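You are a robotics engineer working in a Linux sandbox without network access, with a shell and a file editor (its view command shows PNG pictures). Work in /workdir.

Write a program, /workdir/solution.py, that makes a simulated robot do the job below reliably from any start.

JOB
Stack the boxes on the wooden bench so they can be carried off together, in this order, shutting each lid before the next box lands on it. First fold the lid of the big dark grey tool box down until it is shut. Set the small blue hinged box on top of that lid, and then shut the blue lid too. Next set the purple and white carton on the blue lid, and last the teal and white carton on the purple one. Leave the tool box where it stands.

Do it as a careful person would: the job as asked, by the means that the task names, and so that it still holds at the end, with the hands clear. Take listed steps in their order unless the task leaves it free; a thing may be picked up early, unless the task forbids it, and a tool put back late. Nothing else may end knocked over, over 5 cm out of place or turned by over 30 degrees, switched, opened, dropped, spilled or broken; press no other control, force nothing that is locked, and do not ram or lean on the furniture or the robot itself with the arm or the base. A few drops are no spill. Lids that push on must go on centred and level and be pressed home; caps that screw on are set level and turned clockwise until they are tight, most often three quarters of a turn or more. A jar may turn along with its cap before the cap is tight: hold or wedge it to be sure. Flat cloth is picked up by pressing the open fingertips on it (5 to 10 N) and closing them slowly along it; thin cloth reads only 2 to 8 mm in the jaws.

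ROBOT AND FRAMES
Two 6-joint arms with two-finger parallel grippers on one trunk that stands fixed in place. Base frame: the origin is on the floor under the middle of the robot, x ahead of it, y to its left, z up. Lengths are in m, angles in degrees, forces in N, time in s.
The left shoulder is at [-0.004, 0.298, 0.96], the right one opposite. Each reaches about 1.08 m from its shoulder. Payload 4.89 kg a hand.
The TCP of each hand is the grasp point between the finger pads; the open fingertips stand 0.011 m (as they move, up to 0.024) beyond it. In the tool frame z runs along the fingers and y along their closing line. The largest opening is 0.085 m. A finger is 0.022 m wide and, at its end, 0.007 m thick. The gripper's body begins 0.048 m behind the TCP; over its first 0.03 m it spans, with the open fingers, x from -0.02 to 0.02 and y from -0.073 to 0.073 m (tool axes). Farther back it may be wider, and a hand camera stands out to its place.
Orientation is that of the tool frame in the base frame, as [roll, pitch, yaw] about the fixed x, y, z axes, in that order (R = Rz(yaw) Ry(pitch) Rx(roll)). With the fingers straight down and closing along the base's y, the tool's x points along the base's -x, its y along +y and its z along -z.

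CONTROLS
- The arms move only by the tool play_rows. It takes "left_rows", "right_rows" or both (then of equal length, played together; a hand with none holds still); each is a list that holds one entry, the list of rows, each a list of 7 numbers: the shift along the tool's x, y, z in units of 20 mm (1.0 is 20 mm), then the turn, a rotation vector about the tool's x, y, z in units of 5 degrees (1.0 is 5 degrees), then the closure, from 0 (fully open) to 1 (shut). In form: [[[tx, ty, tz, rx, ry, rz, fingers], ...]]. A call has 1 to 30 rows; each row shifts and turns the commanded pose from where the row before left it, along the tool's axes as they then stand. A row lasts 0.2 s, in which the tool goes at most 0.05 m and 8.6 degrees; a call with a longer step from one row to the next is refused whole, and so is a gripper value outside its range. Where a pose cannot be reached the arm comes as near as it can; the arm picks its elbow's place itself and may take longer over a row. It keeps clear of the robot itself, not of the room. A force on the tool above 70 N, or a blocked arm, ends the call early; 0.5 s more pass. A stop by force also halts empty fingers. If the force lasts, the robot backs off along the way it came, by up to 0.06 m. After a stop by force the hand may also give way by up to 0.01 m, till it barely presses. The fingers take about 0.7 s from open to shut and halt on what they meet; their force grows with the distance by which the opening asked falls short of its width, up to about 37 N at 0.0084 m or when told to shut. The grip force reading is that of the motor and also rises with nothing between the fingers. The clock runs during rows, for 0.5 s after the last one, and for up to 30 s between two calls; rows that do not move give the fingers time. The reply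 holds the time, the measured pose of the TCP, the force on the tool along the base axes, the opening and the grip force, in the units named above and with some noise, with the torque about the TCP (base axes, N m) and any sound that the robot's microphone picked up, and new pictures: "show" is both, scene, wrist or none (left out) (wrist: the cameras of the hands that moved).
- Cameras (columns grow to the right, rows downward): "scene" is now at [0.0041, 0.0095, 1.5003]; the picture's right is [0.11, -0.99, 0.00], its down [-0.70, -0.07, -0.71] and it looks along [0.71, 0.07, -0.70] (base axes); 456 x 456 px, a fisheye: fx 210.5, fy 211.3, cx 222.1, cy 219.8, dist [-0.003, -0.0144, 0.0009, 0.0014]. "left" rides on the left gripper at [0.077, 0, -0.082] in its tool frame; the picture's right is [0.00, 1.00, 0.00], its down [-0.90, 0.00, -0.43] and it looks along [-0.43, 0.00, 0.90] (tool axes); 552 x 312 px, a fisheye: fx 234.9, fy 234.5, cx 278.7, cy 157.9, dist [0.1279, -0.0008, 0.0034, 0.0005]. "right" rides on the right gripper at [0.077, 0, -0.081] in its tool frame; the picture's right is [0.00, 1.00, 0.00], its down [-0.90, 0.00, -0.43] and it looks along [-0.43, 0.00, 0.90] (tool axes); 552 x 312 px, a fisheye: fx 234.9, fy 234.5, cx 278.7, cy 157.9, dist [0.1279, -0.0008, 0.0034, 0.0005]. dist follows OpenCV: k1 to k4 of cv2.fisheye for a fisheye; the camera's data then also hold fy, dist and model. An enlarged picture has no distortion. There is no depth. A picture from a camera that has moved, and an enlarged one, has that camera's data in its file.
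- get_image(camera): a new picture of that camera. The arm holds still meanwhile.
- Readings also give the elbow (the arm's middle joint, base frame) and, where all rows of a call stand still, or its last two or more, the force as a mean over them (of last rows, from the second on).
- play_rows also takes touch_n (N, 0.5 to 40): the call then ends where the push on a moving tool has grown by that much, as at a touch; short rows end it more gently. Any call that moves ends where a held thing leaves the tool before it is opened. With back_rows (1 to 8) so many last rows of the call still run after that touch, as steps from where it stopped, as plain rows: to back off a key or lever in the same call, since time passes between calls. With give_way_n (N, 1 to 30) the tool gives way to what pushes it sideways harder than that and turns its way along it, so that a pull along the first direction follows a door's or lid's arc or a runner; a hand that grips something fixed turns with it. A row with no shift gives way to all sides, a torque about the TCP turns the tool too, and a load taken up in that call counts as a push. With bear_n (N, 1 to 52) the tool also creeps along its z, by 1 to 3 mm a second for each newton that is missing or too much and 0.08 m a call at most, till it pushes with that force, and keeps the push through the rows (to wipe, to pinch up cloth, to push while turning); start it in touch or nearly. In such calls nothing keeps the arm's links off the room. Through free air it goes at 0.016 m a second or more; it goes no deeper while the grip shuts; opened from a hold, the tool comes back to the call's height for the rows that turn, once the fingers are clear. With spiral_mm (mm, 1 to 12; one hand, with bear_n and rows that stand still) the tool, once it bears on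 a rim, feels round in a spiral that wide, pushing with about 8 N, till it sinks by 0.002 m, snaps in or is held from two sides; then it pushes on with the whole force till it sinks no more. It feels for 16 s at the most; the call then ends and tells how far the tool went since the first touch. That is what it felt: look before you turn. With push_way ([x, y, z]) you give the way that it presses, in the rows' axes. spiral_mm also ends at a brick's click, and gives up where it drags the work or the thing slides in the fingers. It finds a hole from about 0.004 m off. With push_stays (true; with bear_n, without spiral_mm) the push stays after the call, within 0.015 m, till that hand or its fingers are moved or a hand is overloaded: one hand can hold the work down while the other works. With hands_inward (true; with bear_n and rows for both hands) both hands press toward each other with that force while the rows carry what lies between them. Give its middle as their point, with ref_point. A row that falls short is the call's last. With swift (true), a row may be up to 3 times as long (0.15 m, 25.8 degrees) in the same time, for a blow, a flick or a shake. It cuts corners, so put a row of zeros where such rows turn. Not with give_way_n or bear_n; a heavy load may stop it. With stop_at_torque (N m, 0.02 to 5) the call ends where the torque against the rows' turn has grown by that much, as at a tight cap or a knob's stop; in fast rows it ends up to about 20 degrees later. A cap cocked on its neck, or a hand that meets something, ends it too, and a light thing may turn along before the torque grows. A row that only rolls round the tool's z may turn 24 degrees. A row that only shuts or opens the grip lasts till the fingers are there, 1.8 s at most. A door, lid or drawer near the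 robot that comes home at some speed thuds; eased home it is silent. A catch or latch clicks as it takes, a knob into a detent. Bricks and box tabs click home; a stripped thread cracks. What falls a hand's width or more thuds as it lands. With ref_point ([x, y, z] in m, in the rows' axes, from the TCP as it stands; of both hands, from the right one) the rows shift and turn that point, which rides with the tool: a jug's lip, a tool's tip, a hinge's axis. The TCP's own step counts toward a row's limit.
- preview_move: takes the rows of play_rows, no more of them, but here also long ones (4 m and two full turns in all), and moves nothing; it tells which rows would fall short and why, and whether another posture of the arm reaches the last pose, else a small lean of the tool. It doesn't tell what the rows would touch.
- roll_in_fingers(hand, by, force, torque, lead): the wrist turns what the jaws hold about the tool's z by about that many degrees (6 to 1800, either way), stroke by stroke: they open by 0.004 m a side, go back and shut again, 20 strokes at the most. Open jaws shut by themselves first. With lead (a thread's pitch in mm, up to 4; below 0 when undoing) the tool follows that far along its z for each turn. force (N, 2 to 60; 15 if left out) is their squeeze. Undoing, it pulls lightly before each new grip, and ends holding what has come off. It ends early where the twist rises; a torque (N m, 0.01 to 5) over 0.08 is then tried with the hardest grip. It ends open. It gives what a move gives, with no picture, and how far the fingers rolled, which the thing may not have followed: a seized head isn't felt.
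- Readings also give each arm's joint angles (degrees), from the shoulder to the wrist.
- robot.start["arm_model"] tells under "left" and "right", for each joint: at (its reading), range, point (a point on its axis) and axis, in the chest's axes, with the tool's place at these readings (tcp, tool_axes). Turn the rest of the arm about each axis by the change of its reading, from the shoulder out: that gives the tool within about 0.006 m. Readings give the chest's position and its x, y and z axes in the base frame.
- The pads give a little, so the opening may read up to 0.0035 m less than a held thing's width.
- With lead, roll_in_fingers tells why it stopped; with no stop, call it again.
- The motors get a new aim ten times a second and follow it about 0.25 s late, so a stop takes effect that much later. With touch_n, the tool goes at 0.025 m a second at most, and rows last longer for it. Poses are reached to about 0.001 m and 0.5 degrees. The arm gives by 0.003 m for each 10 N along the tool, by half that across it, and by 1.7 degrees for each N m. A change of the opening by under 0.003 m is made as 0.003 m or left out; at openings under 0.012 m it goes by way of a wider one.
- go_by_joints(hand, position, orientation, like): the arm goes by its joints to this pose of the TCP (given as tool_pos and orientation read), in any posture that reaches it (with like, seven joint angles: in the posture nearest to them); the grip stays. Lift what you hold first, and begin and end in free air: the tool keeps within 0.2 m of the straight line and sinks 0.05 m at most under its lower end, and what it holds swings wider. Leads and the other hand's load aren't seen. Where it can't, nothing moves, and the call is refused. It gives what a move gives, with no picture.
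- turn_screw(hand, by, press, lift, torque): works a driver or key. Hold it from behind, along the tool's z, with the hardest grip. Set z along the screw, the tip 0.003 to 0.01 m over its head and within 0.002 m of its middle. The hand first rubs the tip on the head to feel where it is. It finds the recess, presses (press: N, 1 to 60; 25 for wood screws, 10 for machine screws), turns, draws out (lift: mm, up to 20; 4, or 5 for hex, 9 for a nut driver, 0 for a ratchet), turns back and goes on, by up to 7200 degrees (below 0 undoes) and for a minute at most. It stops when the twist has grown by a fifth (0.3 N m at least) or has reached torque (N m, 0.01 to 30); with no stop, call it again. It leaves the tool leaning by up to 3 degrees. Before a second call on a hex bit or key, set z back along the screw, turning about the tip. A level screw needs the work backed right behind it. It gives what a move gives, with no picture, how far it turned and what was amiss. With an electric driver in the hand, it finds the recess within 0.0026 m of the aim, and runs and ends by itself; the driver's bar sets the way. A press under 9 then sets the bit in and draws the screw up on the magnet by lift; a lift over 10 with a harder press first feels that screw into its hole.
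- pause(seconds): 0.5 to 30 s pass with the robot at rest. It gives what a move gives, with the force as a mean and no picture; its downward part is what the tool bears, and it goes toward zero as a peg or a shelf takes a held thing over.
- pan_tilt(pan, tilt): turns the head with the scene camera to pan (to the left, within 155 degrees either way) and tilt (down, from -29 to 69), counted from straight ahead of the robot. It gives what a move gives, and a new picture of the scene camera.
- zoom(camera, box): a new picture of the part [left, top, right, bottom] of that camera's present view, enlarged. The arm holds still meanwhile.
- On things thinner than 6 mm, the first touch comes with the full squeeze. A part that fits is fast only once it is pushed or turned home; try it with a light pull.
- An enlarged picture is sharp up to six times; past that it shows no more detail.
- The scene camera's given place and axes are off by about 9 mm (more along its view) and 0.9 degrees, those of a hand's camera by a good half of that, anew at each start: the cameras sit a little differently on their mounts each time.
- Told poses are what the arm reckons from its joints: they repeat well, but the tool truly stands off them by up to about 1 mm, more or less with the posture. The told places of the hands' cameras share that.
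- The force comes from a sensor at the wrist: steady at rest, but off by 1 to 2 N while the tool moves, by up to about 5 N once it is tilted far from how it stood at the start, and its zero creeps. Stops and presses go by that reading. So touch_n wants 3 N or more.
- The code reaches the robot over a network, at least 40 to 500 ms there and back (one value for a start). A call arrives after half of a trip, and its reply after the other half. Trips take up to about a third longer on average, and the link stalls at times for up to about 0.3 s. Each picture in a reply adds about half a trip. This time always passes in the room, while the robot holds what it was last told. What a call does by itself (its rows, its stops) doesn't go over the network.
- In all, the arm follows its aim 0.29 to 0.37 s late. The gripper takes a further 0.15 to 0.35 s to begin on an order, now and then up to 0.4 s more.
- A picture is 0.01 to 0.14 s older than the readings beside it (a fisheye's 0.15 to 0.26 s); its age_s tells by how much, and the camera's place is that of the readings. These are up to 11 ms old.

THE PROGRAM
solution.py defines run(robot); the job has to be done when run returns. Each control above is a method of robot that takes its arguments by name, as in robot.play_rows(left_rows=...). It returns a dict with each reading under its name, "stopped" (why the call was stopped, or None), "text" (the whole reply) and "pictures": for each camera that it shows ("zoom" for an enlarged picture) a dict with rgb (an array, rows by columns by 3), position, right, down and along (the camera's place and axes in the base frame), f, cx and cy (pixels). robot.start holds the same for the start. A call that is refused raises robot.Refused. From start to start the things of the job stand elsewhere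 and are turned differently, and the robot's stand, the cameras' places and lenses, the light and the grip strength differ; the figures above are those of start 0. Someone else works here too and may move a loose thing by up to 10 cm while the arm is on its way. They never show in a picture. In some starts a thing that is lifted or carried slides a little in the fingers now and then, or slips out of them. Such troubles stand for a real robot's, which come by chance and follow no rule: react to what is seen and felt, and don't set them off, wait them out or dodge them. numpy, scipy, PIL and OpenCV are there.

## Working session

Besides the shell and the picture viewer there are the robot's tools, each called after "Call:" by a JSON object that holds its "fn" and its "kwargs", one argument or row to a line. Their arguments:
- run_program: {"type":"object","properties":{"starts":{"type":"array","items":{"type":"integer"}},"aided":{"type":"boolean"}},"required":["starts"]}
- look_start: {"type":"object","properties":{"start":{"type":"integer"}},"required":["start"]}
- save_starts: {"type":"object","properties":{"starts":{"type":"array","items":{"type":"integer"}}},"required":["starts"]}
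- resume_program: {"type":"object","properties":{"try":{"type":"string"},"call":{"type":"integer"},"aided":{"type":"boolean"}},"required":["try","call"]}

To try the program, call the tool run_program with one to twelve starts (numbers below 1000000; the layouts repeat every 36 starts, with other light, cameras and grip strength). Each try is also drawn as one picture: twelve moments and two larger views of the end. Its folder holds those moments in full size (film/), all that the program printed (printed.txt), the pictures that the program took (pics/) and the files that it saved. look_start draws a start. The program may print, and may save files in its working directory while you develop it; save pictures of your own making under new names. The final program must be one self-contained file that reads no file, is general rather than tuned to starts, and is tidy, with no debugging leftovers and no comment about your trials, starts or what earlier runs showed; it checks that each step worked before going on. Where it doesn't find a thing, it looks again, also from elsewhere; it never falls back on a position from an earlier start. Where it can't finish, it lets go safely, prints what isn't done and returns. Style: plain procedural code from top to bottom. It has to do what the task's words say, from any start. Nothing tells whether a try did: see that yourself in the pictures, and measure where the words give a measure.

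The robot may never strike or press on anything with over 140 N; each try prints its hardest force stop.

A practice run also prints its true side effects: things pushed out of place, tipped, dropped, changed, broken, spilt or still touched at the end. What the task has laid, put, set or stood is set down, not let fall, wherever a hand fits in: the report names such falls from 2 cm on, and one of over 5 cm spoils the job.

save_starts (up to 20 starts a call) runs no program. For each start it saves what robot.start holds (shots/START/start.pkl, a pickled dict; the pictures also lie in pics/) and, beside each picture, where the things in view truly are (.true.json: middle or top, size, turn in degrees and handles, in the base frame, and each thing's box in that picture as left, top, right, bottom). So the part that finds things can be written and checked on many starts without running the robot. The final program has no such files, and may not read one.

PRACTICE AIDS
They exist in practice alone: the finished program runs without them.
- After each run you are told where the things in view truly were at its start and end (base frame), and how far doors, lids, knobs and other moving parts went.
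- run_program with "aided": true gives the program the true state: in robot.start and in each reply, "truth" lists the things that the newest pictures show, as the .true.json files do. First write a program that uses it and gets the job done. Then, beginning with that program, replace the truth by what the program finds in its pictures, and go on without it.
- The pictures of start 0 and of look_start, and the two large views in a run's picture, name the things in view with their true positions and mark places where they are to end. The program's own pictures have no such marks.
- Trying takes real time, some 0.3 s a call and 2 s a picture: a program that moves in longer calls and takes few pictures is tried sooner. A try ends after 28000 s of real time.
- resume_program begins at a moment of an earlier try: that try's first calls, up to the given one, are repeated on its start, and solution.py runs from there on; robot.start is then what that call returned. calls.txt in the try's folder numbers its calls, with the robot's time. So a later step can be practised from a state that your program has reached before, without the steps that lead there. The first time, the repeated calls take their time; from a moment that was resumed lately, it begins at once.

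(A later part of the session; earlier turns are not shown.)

```bash
cd /workdir; cat src/10_head.py src/15_things.py src/20_arm.py src/30_move.py
```

```text
"""Shut the tool box and stack the blue hinged box, the purple carton and the teal carton on it."""
import itertools

import numpy as np
import cv2
from scipy.ndimage import map_coordinates
from scipy.optimize import least_squares, minimize
from scipy.spatial.transform import Rotation

UP = np.array([0.0, 0.0, 1.0])
SIDE = {'left': 1.0, 'right': -1.0}
BENCH_Z = 0.9

# Arm and hand (m).
SHOULDER = np.array([0.06, 0.42, 0.96])
UPPER_ARM, FOREARM, WRIST_SIDE, WRIST_LINK, HAND = 0.425, 0.392, 0.134, 0.1, 0.242
OPEN = 0.085


class Unfinished(Exception):
    """A step of the job cannot be done."""


# ---------------------------------------------------------------- geometry

def turn(axis, degrees):
    """Rotation matrix about the x, y or z axis."""
    c, s = np.cos(np.radians(degrees)), np.sin(np.radians(degrees))
    return np.array({'x': [[1, 0, 0], [0, c, -s], [0, s, c]],
                     'y': [[c, 0, s], [0, 1, 0], [-s, 0, c]],
                     'z': [[c, -s, 0], [s, c, 0], [0, 0, 1]]}[axis])


def spin(vector):
    """Rotation matrix of a rotation vector."""
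    return cv2.Rodrigues(np.array(vector, float))[0]


def unit(v):
    return np.array(v, float) / np.linalg.norm(v)


def pose(p, R=np.eye(3)):
    T = np.eye(4)
    T[:3, :3], T[:3, 3] = R, p
    return T


def inverse(T):
    return pose(-T[:3, :3].T @ T[:3, 3], T[:3, :3].T)


def apply(T, points):
    return np.asarray(points, float) @ T[:3, :3].T + T[:3, 3]


def shifted(T, shift):
    return pose(T[:3, 3] + shift, T[:3, :3])


def backed(T, distance):
    """The tool pose drawn back along its fingers."""
    return shifted(T, -distance * T[:3, 2])


def yaw_of(T):
    return np.degrees(np.arctan2(T[1, 0], T[0, 0]))


def wrap(degrees):
    return (degrees + 180) % 360 - 180


def difference(A, B):
    """Distance (m) and angle (degrees) between two poses."""
    cosine = (np.trace(A[:3, :3].T @ B[:3, :3]) - 1) / 2
    return np.linalg.norm(A[:3, 3] - B[:3, 3]), np.degrees(np.arccos(np.clip(cosine, -1, 1)))


def pointing(heading=0.0, lean=0.0, roll=0.0):
    """Tool axes: fingers down, leant toward the heading, then rolled about themselves."""
    return turn('z', heading) @ turn('y', 180 - lean) @ turn('z', roll)


def between(A, B, step, degrees=7.5):
    """Evenly spaced poses after A up to B."""
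    distance, angle = difference(A, B)
    n = max(1, int(np.ceil(max(distance / step, angle / degrees))))
    vector = Rotation.from_matrix(A[:3, :3].T @ B[:3, :3]).as_rotvec()
    return [pose(A[:3, 3] + (B[:3, 3] - A[:3, 3]) * k / n, A[:3, :3] @ spin(vector * k / n))
            for k in range(1, n + 1)]


def through(poses, step, degrees=7.5):
    return [T for A, B in zip(poses, poses[1:]) for T in between(A, B, step, degrees)]



# ---------------------------------------------------------------- the things
# A thing's frame lies in the middle of its foot with z up. A box has its hinge toward +x,
# a carton its length along x and its white stripe toward -y.

TOOL_BOX, BLUE_BOX, PURPLE, TEAL = 'tool box', 'blue box', 'purple carton', 'teal carton'
ORDER = [TOOL_BOX, BLUE_BOX, PURPLE, TEAL]
SIZE = {TOOL_BOX: (0.104, 0.2, 0.123), BLUE_BOX: (0.069, 0.105, 0.043),
        PURPLE: (0.045, 0.03, 0.045), TEAL: (0.045, 0.03, 0.045)}      # half x, half y, height
HINGE = {TOOL_BOX: (0.106, 0, 0.124), BLUE_BOX: (0.071, 0, 0.044)}
LID_DEPTH = {TOOL_BOX: 0.055, BLUE_BOX: 0.028}
TAPER = {TOOL_BOX: 0.008, BLUE_BOX: 0.004}
LID_OPEN = 105.0
HANDLE = (0.011, 0.085, 0.019)
STRIPE = 0.017


def lid_frame(name, angle):
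    """The lid's frame on its hinge: it reaches along -x, and its top faces +z."""
    return pose(HINGE[name], turn('y', angle))


def top_of(name):
    """Height of the flat top of a shut box or a carton."""
    return HINGE[name][2] + LID_DEPTH[name] if name in HINGE else SIZE[name][2]


def ring(half_x, half_y, z, radius=0.0):
    """Points round a level rectangle with rounded corners."""
    return np.array([[sx * (half_x - radius + radius * np.cos(a)), sy * (half_y - radius + radius * np.sin(a)), z]
                     for sx in (1, -1) for sy in (1, -1) for a in np.radians([0, 30, 60, 90] if radius else [0])])


def solids(name, angle=0.0):
    """The thing's convex parts as point sets in its own frame, the lid last."""
    x, y, z = SIZE[name]
    if name not in HINGE:
        return [np.vstack([ring(x, y, 0), ring(x, y, z)])]
    taper, depth, corner = TAPER[name], LID_DEPTH[name], 0.018
    body = np.vstack([ring(x - taper, y - taper, 0, corner), ring(x, y, z, corner)])
    lid = np.vstack([ring(x, y, 0, corner), ring(x, y, depth - 0.008, corner), ring(x - 0.006, y - 0.006, depth, corner)])
    return [body, apply(lid_frame(name, angle), lid - [HINGE[name][0], 0, 0])]


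def block(T, low, high):
    """An obstacle: the box from corner low to corner high in the frame T."""
    low, high = np.array(low, float), np.array(high, float)
    return inverse(T @ pose((low + high) / 2)), (high - low) / 2


BENCH = block(np.eye(4), [0.5, -1.0, 0.5], [1.6, 1.5, BENCH_Z])


def blocks_of(name, T, angle=0.0):
    """The thing as obstacles, its body first."""
    x, y, z = SIZE[name]
    found = [block(T, [-x, -y, 0], [x, y, z])]
    if name in HINGE:
        lid, middle, depth = T @ lid_frame(name, angle), -HINGE[name][0], LID_DEPTH[name]
        found.append(block(lid, [middle - x - 0.008, -y, 0], [0, y, depth]))
        if name == TOOL_BOX:
            found.append(block(lid, [middle - HANDLE[0], -HANDLE[1], depth],
                               [middle + HANDLE[0], HANDLE[1], depth + HANDLE[2]]))
    return found


def skin(name, angle=0.0):
    """Points over the thing's surface in its own frame, as balls of no size."""
    points = []
    for into, half in blocks_of(name, np.eye(4), angle):
        lines = [np.linspace(-h, h, int(h / 0.018) + 2) for h in half]
        points.append(apply(inverse(into), np.stack(np.meshgrid(*lines), axis=-1).reshape(-1, 3)))
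    points = np.vstack(points)
    return np.column_stack([points, np.zeros(len(points))])


def standing(x, y, yaw, z=BENCH_Z):
    return pose([x, y, z], turn('z', yaw))


def obstacles(state, but=()):
    """The furniture and the things, as far as they have been seen."""
    blocks = list(state['furniture'])
    for name, T in state['at'].items():
        if name not in but:
            blocks += blocks_of(name, T, state['lid'].get(name, 0.0))
    return blocks

# ---------------------------------------------------------------- arm model

def arm_frames(hand, q):
    """Tool pose and link points for joint angles in degrees."""
    s = SIDE[hand]
    heading, upper, lower = np.radians([-s * q[0], q[1], q[1] + q[2]])
    pitch, swing, roll = np.radians([q[3] - q[1] - q[2], q[4], s * q[5]])
    ahead = np.array([np.cos(heading), np.sin(heading), 0])
    left = np.array([-ahead[1], ahead[0], 0])
    shoulder = SHOULDER * [1, s, 1]
    elbow = shoulder + UPPER_ARM * (np.sin(upper) * ahead + np.cos(upper) * UP)
    wrist1 = elbow + FOREARM * (np.sin(lower) * ahead + np.cos(lower) * UP)
    link = np.cos(pitch) * ahead + np.sin(pitch) * UP
    wrist2 = wrist1 - s * WRIST_SIDE * left
    wrist3 = wrist2 + WRIST_LINK * link
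    across = np.sin(pitch) * ahead - np.cos(pitch) * UP
    z = np.sin(swing) * across - s * np.cos(swing) * left
    third = np.sin(swing) * left + s * np.cos(swing) * across
    x = -np.cos(roll) * link - np.sin(roll) * third
    tool = pose(wrist3 + HAND * z, np.column_stack([x, np.cross(z, x), z]))
    return tool, (elbow, wrist1, wrist2, wrist3, link, z, s * left)


def joints_for(hand, T, least_bend=16.0):
    """Joint angles for a tool pose with the elbow up, or None where it is out of easy reach."""
    s = SIDE[hand]
    z = T[:3, 2]
    wrist = T[:3, 3] - HAND * z - SHOULDER * [1, s, 1]
    radius = np.hypot(wrist[0], wrist[1])
    if radius < 0.2:
        return None
    heading = np.arctan2(wrist[1], wrist[0]) + s * np.arcsin(WRIST_SIDE / radius)
    c, n = np.cos(heading), np.sin(heading)
    z_ahead, z_left = c * z[0] + n * z[1], c * z[1] - n * z[0]
    pitch = np.arctan2(z_ahead, -z[2])
    link = np.array([c * np.cos(pitch), n * np.cos(pitch), np.sin(pitch)])
    wrist = wrist - WRIST_LINK * link
    out, high = c * wrist[0] + n * wrist[1], wrist[2]
    cosine = (out ** 2 + high ** 2 - UPPER_ARM ** 2 - FOREARM ** 2) / (2 * UPPER_ARM * FOREARM)
    if not -0.85 < cosine < np.cos(np.radians(least_bend)) or abs(z_left) > 0.9:
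        return None
    bend = np.arccos(cosine)
    upper = np.arctan2(out, high) - np.arctan2(FOREARM * np.sin(bend), UPPER_ARM + FOREARM * cosine)
    roll = s * np.arctan2(-link @ T[:3, 1], -link @ T[:3, 0])
    q = np.degrees([-s * heading, upper, bend, pitch + upper + bend, np.arccos(-s * z_left), roll])
    return q if abs(q[5]) < 170 and q[3] < 265 else None


def tip_ahead(width):
    """How far the fingertips stand beyond the TCP at this opening."""
    sine = width / 2 / 0.057 - 0.087
    return 0.011 + 0.057 * (np.sqrt(1 - sine ** 2) - 0.7524)


def finger_balls(width):
    """Balls (x, y, z, radius in the tool frame) that cover the two pads."""
    tip = tip_ahead(width)
    return np.array([[x, s * (width / 2 + r), tip - back, r]
                     for s in (1, -1) for x in (-0.007, 0.007)
                     for back, r in ((0.004, 0.004), (0.017, 0.005), (0.03, 0.007))])


def body_balls(width):
    """Balls that cover the finger links, the gripper's body and its camera."""
    links = [[x, s * (width / 2 + 0.012), tip_ahead(width) - 0.047, 0.012]
             for s in (1, -1) for x in (-0.008, 0.008)]
    span = 0.028 + 0.33 * width
    palm = [[0, y * span, -0.066, 0.021] for y in (-1, -0.5, 0, 0.5, 1)]
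    knuckles = [[0, s * 0.045, -0.092, 0.022] for s in (1, -1)]
    trunk = [[0, 0, z, 0.042] for z in (-0.112, -0.14, -0.17, -0.2)]
    camera = [[0.083, 0, -0.095, 0.024], [0.06, 0, -0.125, 0.016]]
    return np.array(links + palm + knuckles + trunk + camera)


def arm_balls(hand, q):
    elbow, wrist1, wrist2, wrist3, link, z, outward = arm_frames(hand, q)[1]
    balls = [[*(elbow + (wrist1 - elbow) * k), 0.054] for k in (0.2, 0.35, 0.5, 0.65, 0.8)]
    balls += [[*p, 0.062] for p in (wrist1 + 0.02 * outward, wrist1 - 0.04 * outward, wrist2 - 0.025 * link,
                                    wrist2 + 0.03 * link, wrist3, wrist3 - 0.025 * z)]
    return np.array(balls + [[*elbow, 0.07]])


def gap(balls, blocks):
    """The smallest distance from the balls to the blocks."""
    least = 1.0
    for into, half in blocks:
        outside = np.abs(apply(into, balls[:, :3])) - half
        distance = np.linalg.norm(np.maximum(outside, 0), axis=1) + np.minimum(outside.max(axis=1), 0)
        least = min(least, (distance - balls[:, 3]).min())
    return least


def swept(balls, poses):
    """The balls, given in a moving frame, at each of its poses."""
    return np.vstack([np.column_stack([apply(T, balls[:, :3]), balls[:, 3]]) for T in poses])


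def joints_along(hand, poses):
    """Joint angles for each pose, or None where the arm cannot follow them."""
    joints = []
    for T in poses:
        q = joints_for(hand, T)
        if q is None or (joints and np.abs(q - joints[-1]).max() > 90):
            return None
        joints.append(q)
    return joints


def clearance(hand, poses, width, blocks, touched=()):
    """The smallest gap along the poses, or -1 out of reach. The pads may meet the touched blocks."""
    joints = joints_along(hand, poses)
    if joints is None:
        return -1.0
    rest_of_arm = np.vstack([swept(body_balls(width), poses)] + [arm_balls(hand, q) for q in joints])
    return min(gap(swept(finger_balls(width), poses), blocks), gap(rest_of_arm, [*blocks, *touched]))

# ---------------------------------------------------------------- moving

def measured(state, hand):
    reply = state['reply']
    R = Rotation.from_euler('xyz', reply[hand + '_orientation'], degrees=True).as_matrix()
    return pose(reply[hand + '_tool_pos'], R)


def opening(state, hand):
    return state['reply'][hand + '_grip_width']


def force(state, hand):
    return np.array(state['reply'][hand + '_ft_force'])


def play(state, hand, poses, widths=None, **options):
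    """Play one row for each pose. Returns why the move was stopped, or None."""
    widths = np.broadcast_to(state['width'][hand] if widths is None else widths, len(poses))
    for first in range(0, len(poses), 30):
        rows, A = [], state['aim'][hand]
        for B, width in zip(poses[first:first + 30], widths[first:first + 30]):
            step = inverse(A) @ B
            vector = Rotation.from_matrix(step[:3, :3]).as_rotvec(degrees=True)
            closure = np.clip(1 - width / OPEN, 0, 1)
            rows.append([float(v) for v in (*(step[:3, 3] / 0.02), *(vector / 5), closure)])
            A, state['width'][hand] = B, float(width)
        reply = state['reply'] = state['robot'].play_rows(**{hand + '_rows': [rows]}, **options)
        state['heard'] += ' '.join(line for line in reply['text'].split('\n') if line.startswith('heard'))
        state['aim'][hand] = measured(state, hand) if reply['stopped'] else A
        if reply['stopped']:
            return reply['stopped']
    return None


def slide(state, hand, *goals, step=0.02, **options):
    """Move in straight lines through the goals."""
    return play(state, hand, through([state['aim'][hand], *goals], step), **options)


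def rest(state, hand, width=None, rows=3):
    """Hold still, with the fingers going to the width; the force reading is then a mean."""
    return play(state, hand, [state['aim'][hand]] * rows, width)


def settle(state, hand):
    """In free air, take up any difference between the aim and where the tool stands."""
    aim, now = state['aim'][hand], measured(state, hand)
    distance, angle = difference(aim, now)
    if distance > 0.002 or angle > 1.0:
        state['aim'][hand] = now
        slide(state, hand, aim)


def joint_path(hand, corners, step=0.04):
    """Tool poses along straight lines in joint space."""
    poses = []
    for a, b in zip(corners, corners[1:]):
        n = max(1, int(np.abs(b - a).max() / 6) + 1)
        poses += [arm_frames(hand, a + (b - a) * k / n)[0] for k in range(1, n + 1)]
    return through([arm_frames(hand, corners[0])[0]] + poses, step)


def find_path(hand, start, goal, width, blocks):
    """Poses that take the empty hand clear of the blocks from start to goal, or None."""
    a, b = joints_for(hand, start, 2.0), joints_for(hand, goal)
    if a is None or b is None:
        return None
    wanted = min(0.035, *(clearance(hand, [T], width, blocks) - 0.002 for T in (start, goal)))
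    chance = np.random.default_rng(0)
    for attempt in range(300):
        corners = [a, b]
        if attempt:
            draw = min(1.0, 0.2 + attempt / 40)
            shares = [chance.random()] if attempt % 2 else [0.25 * chance.random(), 1 - 0.25 * chance.random()]
            corners[1:1] = [a + (b - a) * share + draw * chance.normal([0, -22, 12, -5, 0, 0], [10, 12, 15, 15, 8, 0])
                            for share in shares]
        poses = joint_path(hand, corners)
        if clearance(hand, poses[:-1], width, blocks) >= wanted:
            return poses[:-1] + [goal]
    return None


def travel(state, hand, goal, width=OPEN):
    """Take the empty hand to the goal, round all that is known to stand in the room."""
    widest = max(width, opening(state, hand))
    path = find_path(hand, state['aim'][hand], goal, widest, obstacles(state))
    if path is None:
        raise Unfinished('the %s hand finds no clear way' % hand)
    stopped = play(state, hand, through([state['aim'][hand]] + path, 0.045, 8.2), width)
    if stopped:
        raise Unfinished('the %s hand was stopped on its way (%s)' % (hand, stopped))
    settle(state, hand)


def park(state, hand):
    """Put the hand aside, out of the other arm's way and out of the head camera's view of the bench."""
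    home = pose([0.42, 0.66 * SIDE[hand], 1.36], pointing())
    if difference(state['aim'][hand], home)[0] > 0.01:
        travel(state, hand, home)


def use(state, hand):
    """Make room for this hand."""
    park(state, 'left' if hand == 'right' else 'right')
```

```bash
cd /workdir; cat src/40_see.py src/45_find.py
```

```text
# ---------------------------------------------------------------- seeing

HUES = {BLUE_BOX: (205, 241, 0.27), PURPLE: (246, 310, 0.15), TEAL: (150, 197, 0.15), 'chest': (80, 148, 0.3)}
BENCH_GRID = np.array([[x, y, BENCH_Z + 0.01] for x in np.arange(0.55, 1.2, 0.008) for y in np.arange(-0.85, 0.85, 0.008)])


def camera_pose(picture):
    return pose(picture['position'], np.column_stack([picture['right'], picture['down'], picture['along']]))


def look(state, camera, points):
    """An enlarged view round the points, by the head's camera ('scene') or that of a hand."""
    lens = state['lens'][camera]
    if camera == 'scene':
        eye = camera_pose(lens)
    else:
        rest(state, camera, rows=1)
        eye = measured(state, camera) @ state['seat'][camera]
    seen = apply(inverse(eye), points)
    aside = np.linalg.norm(seen[:, :2], axis=1, keepdims=True) + 1e-9
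    angle = np.arctan2(aside, seen[:, 2:])
    pixels = [lens['cx'], lens['cy']] + lens['f'] * angle * (1 + lens['dist'][0] * angle ** 2) * seen[:, :2] / aside
    size = np.array(lens['rgb'].shape[1::-1])
    side = np.clip(np.ptp(pixels, axis=0).max() + 16, 90, size.min())
    corner = np.clip((pixels.min(axis=0) + pixels.max(axis=0) - side) / 2, 0, size - side)
    box = [int(v) for v in (*corner, *(corner + side))]
    picture = state['robot'].zoom(camera=camera, box=box)['pictures']['zoom']
    rgb = cv2.GaussianBlur(picture['rgb'], (0, 0), 0.8)
    return {'rgb': rgb, 'hsv': cv2.cvtColor(rgb.astype(np.float32) / 255, cv2.COLOR_RGB2HSV),
            'eye': camera_pose(picture) @ state['correction'][camera],
            'f': picture['f'], 'middle': np.array([picture['cx'], picture['cy']]),
            'fingers': [] if camera == 'scene' else finger_solids(measured(state, camera), opening(state, camera))}


def finger_solids(tool, width):
    """Convex parts that enclose the fingers as the hand's camera sees them."""
    tip, parts = tip_ahead(width), []
    for s in (1, -1):
        for near, far, half, inner, outer in ((tip - 0.04, tip, 0.011, 0, 0.008), (-0.05, tip - 0.011, 0.009, 0, 0.016),
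                                              (-0.05, tip - 0.036, 0.02, -0.006, 0.03)):
            parts.append(apply(tool, [[x, s * (width / 2 + y), z]
                                      for x in (-half, half) for y in (inner, outer) for z in (near, far)]))
    return parts


def project(view, points):
    seen = (points - view['eye'][:3, 3]) @ view['eye'][:3, :3]
    return seen[:, :2] / np.maximum(seen[:, 2:], 0.01) * view['f'] + view['middle']


def on_plane(view, pixels, z):
    """Where the lines of sight through the pixels meet the level plane at height z."""
    eye = view['eye']
    rays = (np.array(pixels, float) - view['middle']) / view['f'] @ eye[:3, :2].T + eye[:3, 2]
    return eye[:3, 3] + rays * (z - eye[2, 3]) / np.minimum(rays[..., 2:], -0.01)


def paint(view, parts):
    """The filled outline of convex parts, 255 inside."""
    canvas = np.zeros(view['rgb'].shape[:2], np.uint8)
    for points in parts:
        corners = (np.clip(project(view, points), -2e4, 2e4) * 16).astype(np.int32)
        cv2.fillConvexPoly(canvas, cv2.convexHull(corners), 255, cv2.LINE_AA, 4)
    return canvas


def morph(image, operation, size):
    size = int(size) // 2 * 2 + 1
    return cv2.morphologyEx(image.astype(np.uint8) if image.dtype == bool else image, operation, np.ones((size, size)))


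def coloured(view, name):
    """The pixels that have the thing's colour."""
    hue, saturation, value = cv2.split(view['hsv'])
    if name == TOOL_BOX:
        return (value < 0.45 * np.percentile(value, 85)) & (saturation < 0.33)
    low, high, least = HUES[name]
    return (hue > low) & (hue < high) & (saturation > least) & (saturation * value > 0.035)


def sight_gap(eye, points, blocks):
    """How near the lines of sight from the eye to the points come to the blocks."""
    along = np.vstack([points + (eye - points) * k for k in np.linspace(0.04, 0.9, 16)])
    return gap(np.column_stack([along, np.zeros(len(along))]), blocks)


def covered(state, view, names):
    """The pixels that the fingers and these things take up."""
    parts = [apply(state['at'][name], points) for name in names for points in solids(name, state['lid'].get(name, 0))]
    return morph(paint(view, parts + view['fingers']), cv2.MORPH_DILATE, 7) > 0


def fit(view, mask, hidden, parts, place, starts, steps, stripe=None):
    """The values for which place(values) puts the parts best on the mask.

    Also returns how well they fit (0 to 1) and what share of them is in sight.
    A stripe is a patch on the parts that is white instead.
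    """
    weights = np.where(mask, 0.7, np.where(hidden, -0.02, -0.3)).astype(np.float32)
    layers = [(parts, weights)]
    if stripe is not None:
        blue = view['rgb'][..., 2].astype(np.float32)
        round_it = (morph(mask, cv2.MORPH_DILATE, 51) > morph(mask, cv2.MORPH_DILATE, 11)) & ~hidden
        whiter = np.clip(blue / np.percentile(blue[round_it], 70) - 1, -0.2, 0.2) if round_it.any() else 0 * blue
        layers.append(([stripe], np.where(mask, -0.3, np.where(hidden, 0, whiter)).astype(np.float32) - weights))

    def cost(values):
        T, total = place(values), 0.0
        for group, worth in layers:
            canvas = paint(view, [apply(T, points) for points in group])
            x, y, w, h = cv2.boundingRect(canvas)
            total -= np.vdot(worth[y:y + h, x:x + w], canvas[y:y + h, x:x + w].astype(np.float32))
        return float(total)

    def improve(values, scale, rounds):
        simplex = np.vstack([values, values + np.diag(steps) * scale])
        return minimize(cost, values, method='Nelder-Mead', options={'initial_simplex': simplex, 'maxfev': rounds}).x

    tries = [improve(np.array(start, float), 1.0, 80) for start in sorted(starts, key=cost)[:8]]
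    best = improve(improve(min(tries, key=cost), 0.5, 130), -0.2, 100)
    placed = [apply(place(best), points) for points in parts]
    inside = paint(view, placed) > 127
    shown = inside & (mask | ~hidden)
    if stripe is None:
        hits = (inside & mask).sum()
    else:
        hits = (shown & (morph(mask, cv2.MORPH_CLOSE, 0.2 * np.sqrt(inside.sum()) + 1) > 0)
                | shown & (paint(view, [apply(place(best), stripe)]) > 127)).sum()
    astray = (mask & ~inside & (morph(inside, cv2.MORPH_DILATE, 41) > 0)).sum()
    corners = project(view, np.vstack(placed))
    framed = ((corners > 0) & (corners < mask.shape[::-1])).all(axis=1).mean()
    return best, hits / max(1, shown.sum() + astray), framed * shown.sum() / max(1, inside.sum())


def fit_thing(state, view, name, mask, place, starts, steps):
    """Fit the thing's shape, allowing for what stands in front of it."""
    x, y, z = SIZE[name]
    parts = solids(name, state['lid'].get(name, 0))[:1 if name == TOOL_BOX else 2]
    corners = apply(place(np.array(starts[0], float)), np.vstack([ring(x, y, 0.4 * z), ring(x, y, z)]))
    before = [other for other, T in state['at'].items() if other != name
              and sight_gap(view['eye'][:3, 3], corners, blocks_of(other, T, state['lid'].get(other, 0))) < 0.002]
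    stripe = None if name in HINGE else ring(x, STRIPE / 2, z) + [0, STRIPE / 2 - y, 0]
    return fit(view, mask, covered(state, view, before), parts, place, starts, steps, stripe)


def levels(state, name):
    """What the thing may stand on, with the height of its foot there."""
    below = [other for other in ORDER[:ORDER.index(name)] if other in state['at'] and not state['lid'].get(other, 0)]
    return [(None, BENCH_Z)] + [(other, state['at'][other][2, 3] + top_of(other)) for other in below]


def search(state, view, name):
    """The best pose for the thing in this view, how well it fits and what share of it is in sight."""
    mask = coloured(view, name)
    if name == TOOL_BOX:
        mask &= ~covered(state, view, [])
    solid = morph(mask, cv2.MORPH_OPEN, 9 if name == TOOL_BOX else 3)
    count, labels, stats, middles = cv2.connectedComponentsWithStats(morph(solid, cv2.MORPH_CLOSE, 0 if name in HINGE else 25))
    best = (None, 0.0, 0.0)
    for label in 1 + np.argsort(-stats[1:, cv2.CC_STAT_AREA])[:3]:
        for support, z in levels(state, name):
            middle = on_plane(view, middles[label], z + 0.7 * SIZE[name][2])
            pixel = np.linalg.norm(middle - view['eye'][:3, 3]) / view['f']
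            if (stats[label, cv2.CC_STAT_AREA] * pixel ** 2 < 0.5 * SIZE[name][0] * SIZE[name][1]
                    or not 0.52 < middle[0] < 1.2 or abs(middle[1]) > 0.9):
                continue
            if support and np.any(np.abs(apply(inverse(state['at'][support]), middle)[:2]) > np.add(SIZE[support][:2], 0.03)):
                continue
            starts = [[*middle[:2], yaw] for yaw in ((0, -15, 15) if name == TOOL_BOX else range(0, 360, 15))]
            if name == BLUE_BOX and state['lid'][name]:
                starts = [[*standing(*start)[:2] @ [-0.04, 0, 0, 1], start[2]] for start in starts]
            if name in state['at']:
                starts.append([*state['at'][name][:2, 3], yaw_of(state['at'][name])])
            near = mask & (morph(labels == label, cv2.MORPH_DILATE, 0.06 / pixel) > 0)
            values, quality, seen = fit_thing(state, view, name, near, lambda v: standing(*v, z), starts, [0.012, 0.012, 10])
            if quality * min(1, seen + 0.4) > best[1] * min(1, best[2] + 0.4):
                best = (standing(*values, z), quality, seen)
    return best


def map_clutter(state, view):
    """Note where this view shows tools and the like on the bench, and where it shows none."""
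    _, saturation, value = cv2.split(view['hsv'])
    tools = morph((value < 0.36 * np.percentile(value, 85)) | (saturation > 0.56), cv2.MORPH_OPEN, 3)
    known = morph(covered(state, view, state['at']), cv2.MORPH_DILATE, 9) > 0
    u, v = np.round(project(view, BENCH_GRID)).astype(int).T
    cells = np.flatnonzero((u >= 0) & (v >= 0) & (u < tools.shape[1]) & (v < tools.shape[0]))
    cells = cells[~known[v[cells], u[cells]]]
    state['clutter'][cells] = tools[v[cells], u[cells]]


def calibrate(state, hand):
    """Correct the place of the hand's camera by the outline of its open fingers against the wall."""
    edge = np.array([point for y in (0.0427, -0.0427) for point in
                     [[-0.0107, y, z] for z in (0.001, -0.006, -0.013)] + [[x, y, 0.011] for x in (-0.004, 0, 0.004)]
                     + [[0.0088, y * k, 0.011] for k in (1.05, 1.08, 1.12)]])
    spread = np.array([0.003, 0.003, 0.006, 0.005, 0.005, 0.005])
    for lean, z in ((65, 1.45), (80, 1.5)):
        travel(state, hand, pose([0.55, 0.55 * SIDE[hand], z], pointing(0, lean)))
        view = look(state, hand, apply(state['aim'][hand], edge * [1, 1.35, 1]))
        points = apply(measured(state, hand), edge)
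        grey = view['rgb'].mean(axis=2)
        u, v = project(view, points).mean(axis=0).astype(int)
        dark = (grey < 0.62 * np.median(grey[v - 40:v + 40, u - 60:u + 60])).astype(np.uint8)
        outside = cv2.distanceTransform(1 - dark, cv2.DIST_L2, 0) - cv2.distanceTransform(dark, cv2.DIST_L2, 0)
        outside = cv2.GaussianBlur(outside, (0, 0), 1.0).astype(float)

        def correction(values):
            return pose((values * spread)[:3], spin((values * spread)[3:]))

        def misses(values):
            pixels = project(dict(view, eye=view['eye'] @ correction(values)), points)
            return np.append(map_coordinates(outside, pixels.T[::-1], order=1, mode='nearest') / 0.7, values)

        result = least_squares(misses, np.zeros(6), loss='soft_l1', f_scale=2)
        if np.abs(result.fun[:len(edge)]).max() < 3:
            state['correction'][hand] = correction(result.x)
            return


# ---------------------------------------------------------------- finding things

def region(x0, x1, y0, y1, z0=BENCH_Z, z1=BENCH_Z + 0.1):
    return np.array([[x, y, z] for x in (x0, x1) for y in (y0, y1) for z in (z0, z1)])


def head_views(state):
    """The bench from the head, in three parts, with the hands aside."""
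    for hand in SIDE:
        park(state, hand)
    return [look(state, 'scene', points) for points in
            (region(0.58, 1.0, -0.3, 0.42, z1=1.05), region(0.56, 1.1, 0.1, 0.8), region(0.58, 1.05, -0.75, -0.1))]


def spot(state, views, name):
    """Note where the views show the thing. Returns whether they do."""
    T, quality, seen = max((search(state, view, name) for view in views), key=lambda found: found[1] * min(1, found[2] + 0.4))
    if quality > 0.6:
        state['at'][name] = T
    return quality > 0.6


def viewpoints(state, hand, points, distance, blocks):
    """Tool poses from which the hand's camera sees the points, the best first, each from another side."""
    target = points.mean(axis=0)
    ahead = np.degrees(np.arctan2(target[1] - SIDE[hand] * SHOULDER[1], target[0]))
    sight, options = unit([-0.2, 0, 1]), []
    for heading, lean, roll, far in itertools.product((0, -35, 35, -70, 70), (0, 15, 30, 45), range(-135, 181, 45), (1, 1.25)):
        R = pointing(ahead + heading, lean, roll)
        eye = target - R @ sight * distance * far
        tool = pose(eye - R @ state['seat'][hand][:3, 3], R)
        if (lean or not heading) and joints_for(hand, tool, 25.0) is not None:
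            slant = np.degrees(np.arccos(-(R @ sight)[2]))
            screened = 0.01 - min(0.01, sight_gap(eye, points, blocks))
            options.append((abs(slant - 22) + abs(roll) / 25 + 30 * far + 3000 * screened, eye, tool))
    used = []
    for _, eye, tool in sorted(options, key=lambda option: option[0]):
        if all(np.linalg.norm(eye - other) > 0.3 * distance for other in used) \
                and clearance(hand, [tool], OPEN, obstacles(state)) > 0.03:
            used.append(eye)
            yield tool


def inspect(state, hand, name):
    """Measure the thing by the hand's camera, near where it was last seen. Returns whether it is there."""
    x, y, z = SIZE[name]
    use(state, hand)
    for attempt in range(3):
        T = state['at'][name]
        height = z if name == TOOL_BOX else top_of(name) if not state['lid'].get(name, 0) else 0.09
        distance = 0.13 + 1.25 * max(x, y) + 0.07 * attempt * (name not in HINGE)
        choices = list(itertools.islice(viewpoints(state, hand, apply(T, ring(x, y, height)), distance,
                                                   obstacles(state, [name])), attempt + 1))
        if not choices:
            return False
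        travel(state, hand, choices[-1])
        wide = 0.06 + 0.06 * attempt
        view = look(state, hand, apply(T, np.vstack([ring(x + wide, y + wide, 0), ring(x + wide, y + wide, height)])))
        found, quality, seen = search(state, view, name)
        if quality > 0.6:
            state['at'][name] = found
        if quality > 0.78 and seen > 0.6:
            for other in (PURPLE, TEAL):
                if other != name and other not in state['done']:
                    found, quality, seen = search(state, view, other)
                    if quality > 0.78 and (seen > 0.8 or other not in state['at']):
                        state['at'][other] = found
            map_clutter(state, view)
            return True
    return False


def find(state, hand, name):
    """Measure the thing, looking for it from the head and over the whole bench if need be."""
    if name in state['at'] and inspect(state, hand, name):
        return
    state['at'].pop(name, None)
    if spot(state, head_views(state), name) and inspect(state, nearer_hand(state, name), name):
        return
    x, y = state['at'][TOOL_BOX][:2, 3]
    for place in ((x + 0.2, y + 0.16), (x + 0.05, y + 0.4), (x + 0.2, y - 0.12), (x, y - 0.42), (x - 0.12, y)):
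        hand = 'left' if place[1] >= y else 'right'
        points = ring(0.03, 0.03, BENCH_Z + 0.045) + [*place, 0]
        use(state, hand)
        for tool in itertools.islice(viewpoints(state, hand, points, 0.36, obstacles(state, [name])), 2):
            travel(state, hand, tool)
            view = look(state, hand, ring(0.2, 0.2, BENCH_Z) + [*place, 0])
            if spot(state, [view], name) and inspect(state, nearer_hand(state, name), name):
                return
    raise Unfinished('the %s is not to be found' % name)


def nearer_hand(state, name):
    return 'left' if state['at'][name][1, 3] > state['at'][TOOL_BOX][1, 3] - 0.1 else 'right'


def survey(state):
    """Calibrate the cameras and note where the things and the furniture stand."""
    state['lens']['scene'] = state['robot'].pan_tilt(pan=0, tilt=33)['pictures']['scene']
    for hand in SIDE:
        calibrate(state, hand)
        park(state, hand)
    views = head_views(state)
    if not spot(state, views, TOOL_BOX):
        state['at'][TOOL_BOX] = standing(0.78, 0, 0)
    rough = state['at'][TOOL_BOX]
    if not inspect(state, 'left', TOOL_BOX):
        raise Unfinished('the tool box is not to be found')

    # The tool box is now known exactly, and tells how far the head's camera is off.
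    shift, quality, _ = fit_thing(state, views[0], TOOL_BOX, coloured(views[0], TOOL_BOX),
                                  lambda v: shifted(state['at'][TOOL_BOX], v),
                                  [rough[:3, 3] - state['at'][TOOL_BOX][:3, 3]], [0.01, 0.01, 0.01])
    if quality > 0.75:
        state['correction']['scene'] = pose(-shift @ views[0]['eye'][:3, :3])
        views = [dict(view, eye=shifted(view['eye'], -shift)) for view in views]
    for name in ORDER[1:]:
        if name not in state['at']:
            spot(state, views, name)
    for view in views:
        map_clutter(state, view)

    # The green chest and, farther back, a shelf stand behind the things.
    green = np.argwhere(morph(coloured(views[2], 'chest'), cv2.MORPH_OPEN, 3))[:, ::-1]
    if len(green) > 500:
        front = np.percentile(on_plane(views[2], green, BENCH_Z)[:, 0], 0.5)
        green = np.argwhere(morph(coloured(views[0], 'chest'), cv2.MORPH_OPEN, 3))[:, ::-1]
        state['furniture'] = [BENCH, block(np.eye(4), [front - 0.025, -0.9, 0], [1.6, -0.06, 1.27]),
                              block(np.eye(4), [front + 0.09, -0.06, 1.08], [1.6, 1.5, 1.45])]
```

```bash
cd /workdir; cat src/50_plan.py src/60_lids.py
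```

```text
# ---------------------------------------------------------------- planning a carry

HELD_WIDTH = {BLUE_BOX: 0.003, PURPLE: 0.06, TEAL: 0.06}
LOOSE_WIDTH = {BLUE_BOX: 0.035, PURPLE: 0.08, TEAL: 0.08}
APPROACH = 0.055


def grips(name):
    """Tool poses in the thing's frame, the better first: across a carton, or on a wall of the blue box."""
    x, y, z = SIZE[name]
    if name == BLUE_BOX:
        spots = [([0.002 - x, 0, z - 0.014], 90, 0), ([0.02, y - 0.002, z - 0.014], 0, 0),
                 ([0.02, 0.002 - y, z - 0.014], 0, 0)]
    else:
        spots = [([0, 0, z - 0.016], 0, 0)]
    found = []
    for middle, heading, penalty in spots:
        for lean in range(-45, 46, 5):
            for roll in (0, 180):
                T = backed(pose(middle, pointing(heading, lean, roll)), tip_ahead(HELD_WIDTH[name]) - 0.013)
                found.append((abs(lean) + penalty, T))
    return [T for _, T in sorted(found, key=lambda pair: pair[0])]


def grip_fits(hand, name, T, grip, blocks):
    """Whether the open hand can come to this grip on the thing at T, and leave it."""
    tool = T @ grip
    if joints_for(hand, tool, 22.0) is None:
        return False
    own = blocks_of(name, T, LID_OPEN)
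    body = block(T, [-SIZE[name][0], -SIZE[name][1], 0], np.array(SIZE[name]) - [0, 0, 0.008 * (name == BLUE_BOX)])
    way = [backed(tool, d) for d in (APPROACH, APPROACH / 2, 0)]
    return (clearance(hand, way, LOOSE_WIDTH[name], blocks + own[1:]) > 0.005
            and clearance(hand, way[2:], HELD_WIDTH[name], [], [body]) > 0.001)


def carry_path(hand, name, start, goal, grip, blocks):
    """Level poses of the held thing from just above start to just above goal, or None."""
    load = skin(name, LID_OPEN)
    a, b = (np.append(T[:3, 3] + UP * rise, yaw_of(T)) for T, rise in ((start, 0.03), (goal, 0.03)))
    shoulder = SHOULDER[:2] * [1, SIDE[hand]]
    chance = np.random.default_rng(0)
    for turned in sorted((wrap(b[3] - a[3]) + k for k in (0, 360, -360)), key=abs)[:2]:
        b[3] = a[3] + turned
        rolls = [joints_for(hand, T @ grip)[5] for T in (start, goal)]
        if abs(rolls[1] - rolls[0] - SIDE[hand] * turned) > 130:
            continue
        for attempt in range(60):
            draw, corners = min(1.0, attempt / 25), [a]
            for share in (0.15, 0.85):
                via = a + (b - a) * np.clip(share + draw * chance.normal(0, 0.3, 4), 0, 1)
                via[:2] += unit(shoulder - via[:2]) * draw * chance.uniform(0, 0.12) + draw * chance.normal(0, 0.03, 2)
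                via[2] = max(a[2], b[2]) + 0.015 - draw * chance.uniform(0, 0.15) * (share < 0.5) * (b[2] > a[2] + 0.05)
                corners.append(via)
            values = [a]
            for p, q in zip(corners, corners[1:] + [b]):
                n = int(max(np.linalg.norm(q[:3] - p[:3]) / 0.025, abs(q[3] - p[3]) / 6)) + 1
                values += [p + (q - p) * k / n for k in range(1, n + 1)]
            path = [standing(x, y, yaw, z) for x, y, z, yaw in values]
            tools = [T @ grip for T in path]
            wanted = [min(0.02, measure - 0.003) for measure in
                      (gap(swept(load, [path[0], path[-1]]), blocks),
                       clearance(hand, [tools[0]], HELD_WIDTH[name], blocks),
                       clearance(hand, [tools[-1]], HELD_WIDTH[name], blocks))]
            if min(wanted) < -0.5:
                return None
            if (joints_along(hand, tools) and gap(swept(load, path), blocks) >= wanted[0]
                    and clearance(hand, tools, HELD_WIDTH[name], blocks) >= min(wanted[1:])):
                return path
    return None


def plan_carry(hand, name, start, goals, blocks):
    """The first goal that some grip serves, with that grip and the way there, or None."""
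    usable = [grip for grip in grips(name) if grip_fits(hand, name, start, grip, blocks)]
    for goal in goals if usable else ():
        for grip in usable:
            if grip_fits(hand, name, goal, grip, blocks):
                path = carry_path(hand, name, start, goal, grip, blocks)
                if path:
                    return goal, grip, path
    return None


# ---------------------------------------------------------------- the lids

def fingertip_poses(hand, point, blocks, touched):
    """Tool poses that put the shut fingertips on a level surface at the point, the more upright first."""
    ahead = np.degrees(np.arctan2(point[1] - SIDE[hand] * SHOULDER[1], point[0]))
    for lean, heading, roll in itertools.product(range(0, 56, 5), (0, -20, 20, -40, 40, -60, 60), (0, 180)):
        T = backed(pose(point + UP * 0.008 * np.sin(np.radians(lean)), pointing(ahead + heading, lean, roll)), tip_ahead(0))
        if (lean or not heading) and joints_for(hand, T, 22.0) is not None \
                and clearance(hand, [shifted(T, UP * 0.03), T], 0, blocks, touched) > 0.005:
            yield T


def press_lid(state, hand, name, x, y):
    """Press the lid home at x, y of the box's frame. Returns whether it then lies at its shut height."""
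    T = state['at'][name]
    own = blocks_of(name, T)
    shut = next(fingertip_poses(hand, apply(T, [x, y, top_of(name)]), obstacles(state, [name]) + own[2:], own[:2]), None)
    if shut is None:
        raise Unfinished('the lid of the %s is out of reach' % name)
    travel(state, hand, shifted(shut, UP * 0.03), 0)
    for push in (5, 12, 24, 40):
        slide(state, hand, shifted(shut, UP * -0.02), step=0.003, touch_n=push)
        slide(state, hand, shifted(shut, UP * 0.014))
        if 'click' in state['heard']:
            break
    touched = slide(state, hand, shifted(shut, UP * -0.008), step=0.002, touch_n=3)
    height = measured(state, hand)[2, 3] - shut[2, 3]
    slide(state, hand, shifted(shut, UP * 0.03))
    return bool(touched) and abs(height) < (0.006 if 'click' in state['heard'] else 0.0025)


def rim_pose(T, angle, lean, width=None, out=0.0):
    """The left hand on the front wall of the tool box's lid, with the wall's edge on its lower finger."""
    edge = apply(T @ lid_frame(TOOL_BOX, angle), [-0.204 - out, 0.062, 0])
    R = T[:3, :3] @ pointing(0, lean, -90)
    if width is None:
        askew = np.radians(180 - lean - angle)
        width = 0.004 * np.cos(askew) + 0.014 * max(0.0, np.sin(askew))
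    return pose(edge + np.sign(R[2, 1]) * R[:, 1] * width / 2 + R[:, 2] * (0.014 - tip_ahead(width)), R)


def fold_tool_lid(state):
    """Pinch the lid's front wall and draw it past its balance, then let it down on the lower finger."""
    hand, T = 'left', state['at'][TOOL_BOX]
    stations = np.array([(LID_OPEN, 78), (96, 82), (87, 87), (78, 90), (68, 90), (57, 90)])
    start = rim_pose(T, *stations[0])
    travel(state, hand, backed(start, 0.08), 0.04)
    stopped = slide(state, hand, start, step=0.005, touch_n=5)
    rest(state, hand)
    free = force(state, hand)
    if not stopped:
        rest(state, hand, 0, 5)
    if stopped or not 0.0015 < opening(state, hand) < 0.012:
        rest(state, hand, 0.04)
        slide(state, hand, backed(start, 0.08))
        return False

    # A light push toward the hinge keeps the box from being lifted or dragged.
    out = 0.0
    for before, after in zip([stations[0], *stations], stations):
        rest(state, hand, rows=2)
        outward = -(T @ lid_frame(TOOL_BOX, before[0]))[:3, 0]
        out += np.clip(((force(state, hand) - free) @ outward - 4) * 0.00025, -0.003, 0.003)
        play(state, hand, [rim_pose(T, *(before + (after - before) * k / 4), out=out) for k in range(1, 5)])
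    for lean, width in ((90, 0.014), (85, 0.018), (78, 0.025), (70, 0.035), (62, 0.05), (60, OPEN)):
        play(state, hand, between(state['aim'][hand], rim_pose(T, 57, lean, width, out), 0.004), width)
    way = [rim_pose(T, angle, lean, OPEN, out) for angle, lean, out in
           ((45, 58, 0.002), (30, 55, 0.007), (20, 52, 0.007), (12, 50, 0.007), (7, 50, 0.007))]
    slide(state, hand, *way, step=0.008)
    slide(state, hand, shifted(way[-1], T[:3, 0] * -0.03), step=0.002)
    slide(state, hand, backed(shifted(way[-1], T[:3, 0] * -0.06), 0.04))
    return True


def find_handle(state, hand):
    """Measure the shut tool box by the dark handle on its lid. Returns whether that is seen."""
    T, top = state['at'][TOOL_BOX], top_of(TOOL_BOX)
    bar = np.vstack([ring(0.0095, 0.084, top, 0.004), ring(0.0095, 0.076, top + HANDLE[2], 0.004)])
    for tool in itertools.islice(viewpoints(state, hand, apply(T, ring(0.03, 0.09, top + 0.025)), 0.24,
                                            obstacles(state, [TOOL_BOX])), 3):
        travel(state, hand, tool)
        view = look(state, hand, apply(T, ring(0.06, 0.125, top)))
        value = view['hsv'][..., 2].copy()
        pixel = np.linalg.norm(view['eye'][:3, 3] - apply(T, [0, 0, top])) / view['f']
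        hidden = covered(state, view, [])
        mask = (value < 0.72 * morph(value, cv2.MORPH_CLOSE, 0.045 / pixel)) & ~hidden
        mask = morph(mask & (paint(view, [apply(T, ring(0.06, 0.125, top))]) > 0), cv2.MORPH_OPEN, 0.003 / pixel) > 0
        starts = [[T[0, 3] + dx, T[1, 3], yaw_of(T)] for dx in np.arange(-0.04, 0.041, 0.01)]
        values, quality, seen = fit(view, mask, hidden, [bar], lambda v: standing(*v), starts, [0.005, 0.008, 3])
        if quality > 0.6 and seen > 0.9:
            state['at'][TOOL_BOX] = standing(*values)
            return True
    return False


def shut_tool_box(state):
    hand = 'left'
    use(state, hand)
    state['heard'] = ''
    for attempt in range(3):
        if state['lid'][TOOL_BOX] and fold_tool_lid(state):
            state['furniture'].append(blocks_of(TOOL_BOX, state['at'][TOOL_BOX], LID_OPEN)[1])
            state['lid'][TOOL_BOX] = 0.0
            folded = find_handle(state, hand)
            state['furniture'].pop()
            state['lid'][TOOL_BOX] = 0.0 if folded else LID_OPEN
        if state['lid'][TOOL_BOX]:
            if not inspect(state, hand, TOOL_BOX):
                break
        elif press_lid(state, hand, TOOL_BOX, -0.08, 0.03) and find_handle(state, hand):
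            return
    raise Unfinished('the lid of the tool box does not shut')


def fold_blue_lid(state):
    """Take the side of the lid loosely between the fingers and roll it down about its hinge."""
    hand, T, width = 'right', state['at'][BLUE_BOX], LID_DEPTH[BLUE_BOX] + 0.018
    near = -np.sign(T[0, 1])
    blocks = obstacles(state, [BLUE_BOX]) + blocks_of(BLUE_BOX, T)[:1]
    for camera in (1, -1):
        axes = np.column_stack([[camera, 0, 0], [0, 0, camera * near], [0, -near, 0]])
        hold = backed(pose([-0.108, near * (SIZE[BLUE_BOX][1] - 0.018), LID_DEPTH[BLUE_BOX] / 2], axes), tip_ahead(width))
        arc = [T @ lid_frame(BLUE_BOX, angle) @ hold for angle in np.linspace(LID_OPEN, 14, 23)]
        if clearance(hand, [backed(arc[0], 0.06), *arc, backed(arc[-1], 0.06)], width, blocks) > 0:
            travel(state, hand, backed(arc[0], 0.06), width)
            if not slide(state, hand, arc[0], step=0.005, touch_n=4):
                play(state, hand, arc)
            slide(state, hand, backed(state['aim'][hand], 0.025), step=0.002)
            slide(state, hand, backed(state['aim'][hand], 0.045))
            return
    raise Unfinished('the lid of the blue box is out of reach')


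def shut_blue_box(state):
    hand = 'right'
    use(state, hand)
    state['heard'] = ''
    for attempt in range(3):
        if state['lid'][BLUE_BOX]:
            fold_blue_lid(state)
            state['furniture'].append(blocks_of(BLUE_BOX, state['at'][BLUE_BOX], LID_OPEN)[1])
            state['lid'][BLUE_BOX] = 0.0
            folded = inspect(state, hand, BLUE_BOX)
            state['furniture'].pop()
            state['lid'][BLUE_BOX] = 0.0 if folded else LID_OPEN
        if state['lid'][BLUE_BOX]:
            if not inspect(state, hand, BLUE_BOX):
                break
            continue
        # Press where the tool box's lid still bears the blue box.
        middle = apply(inverse(state['at'][TOOL_BOX]), state['at'][BLUE_BOX][:3, 3])
        if press_lid(state, hand, BLUE_BOX, abs(middle[1]) - 0.182, 0) and inspect(state, hand, BLUE_BOX):
            return
    raise Unfinished('the lid of the blue box does not shut')
```

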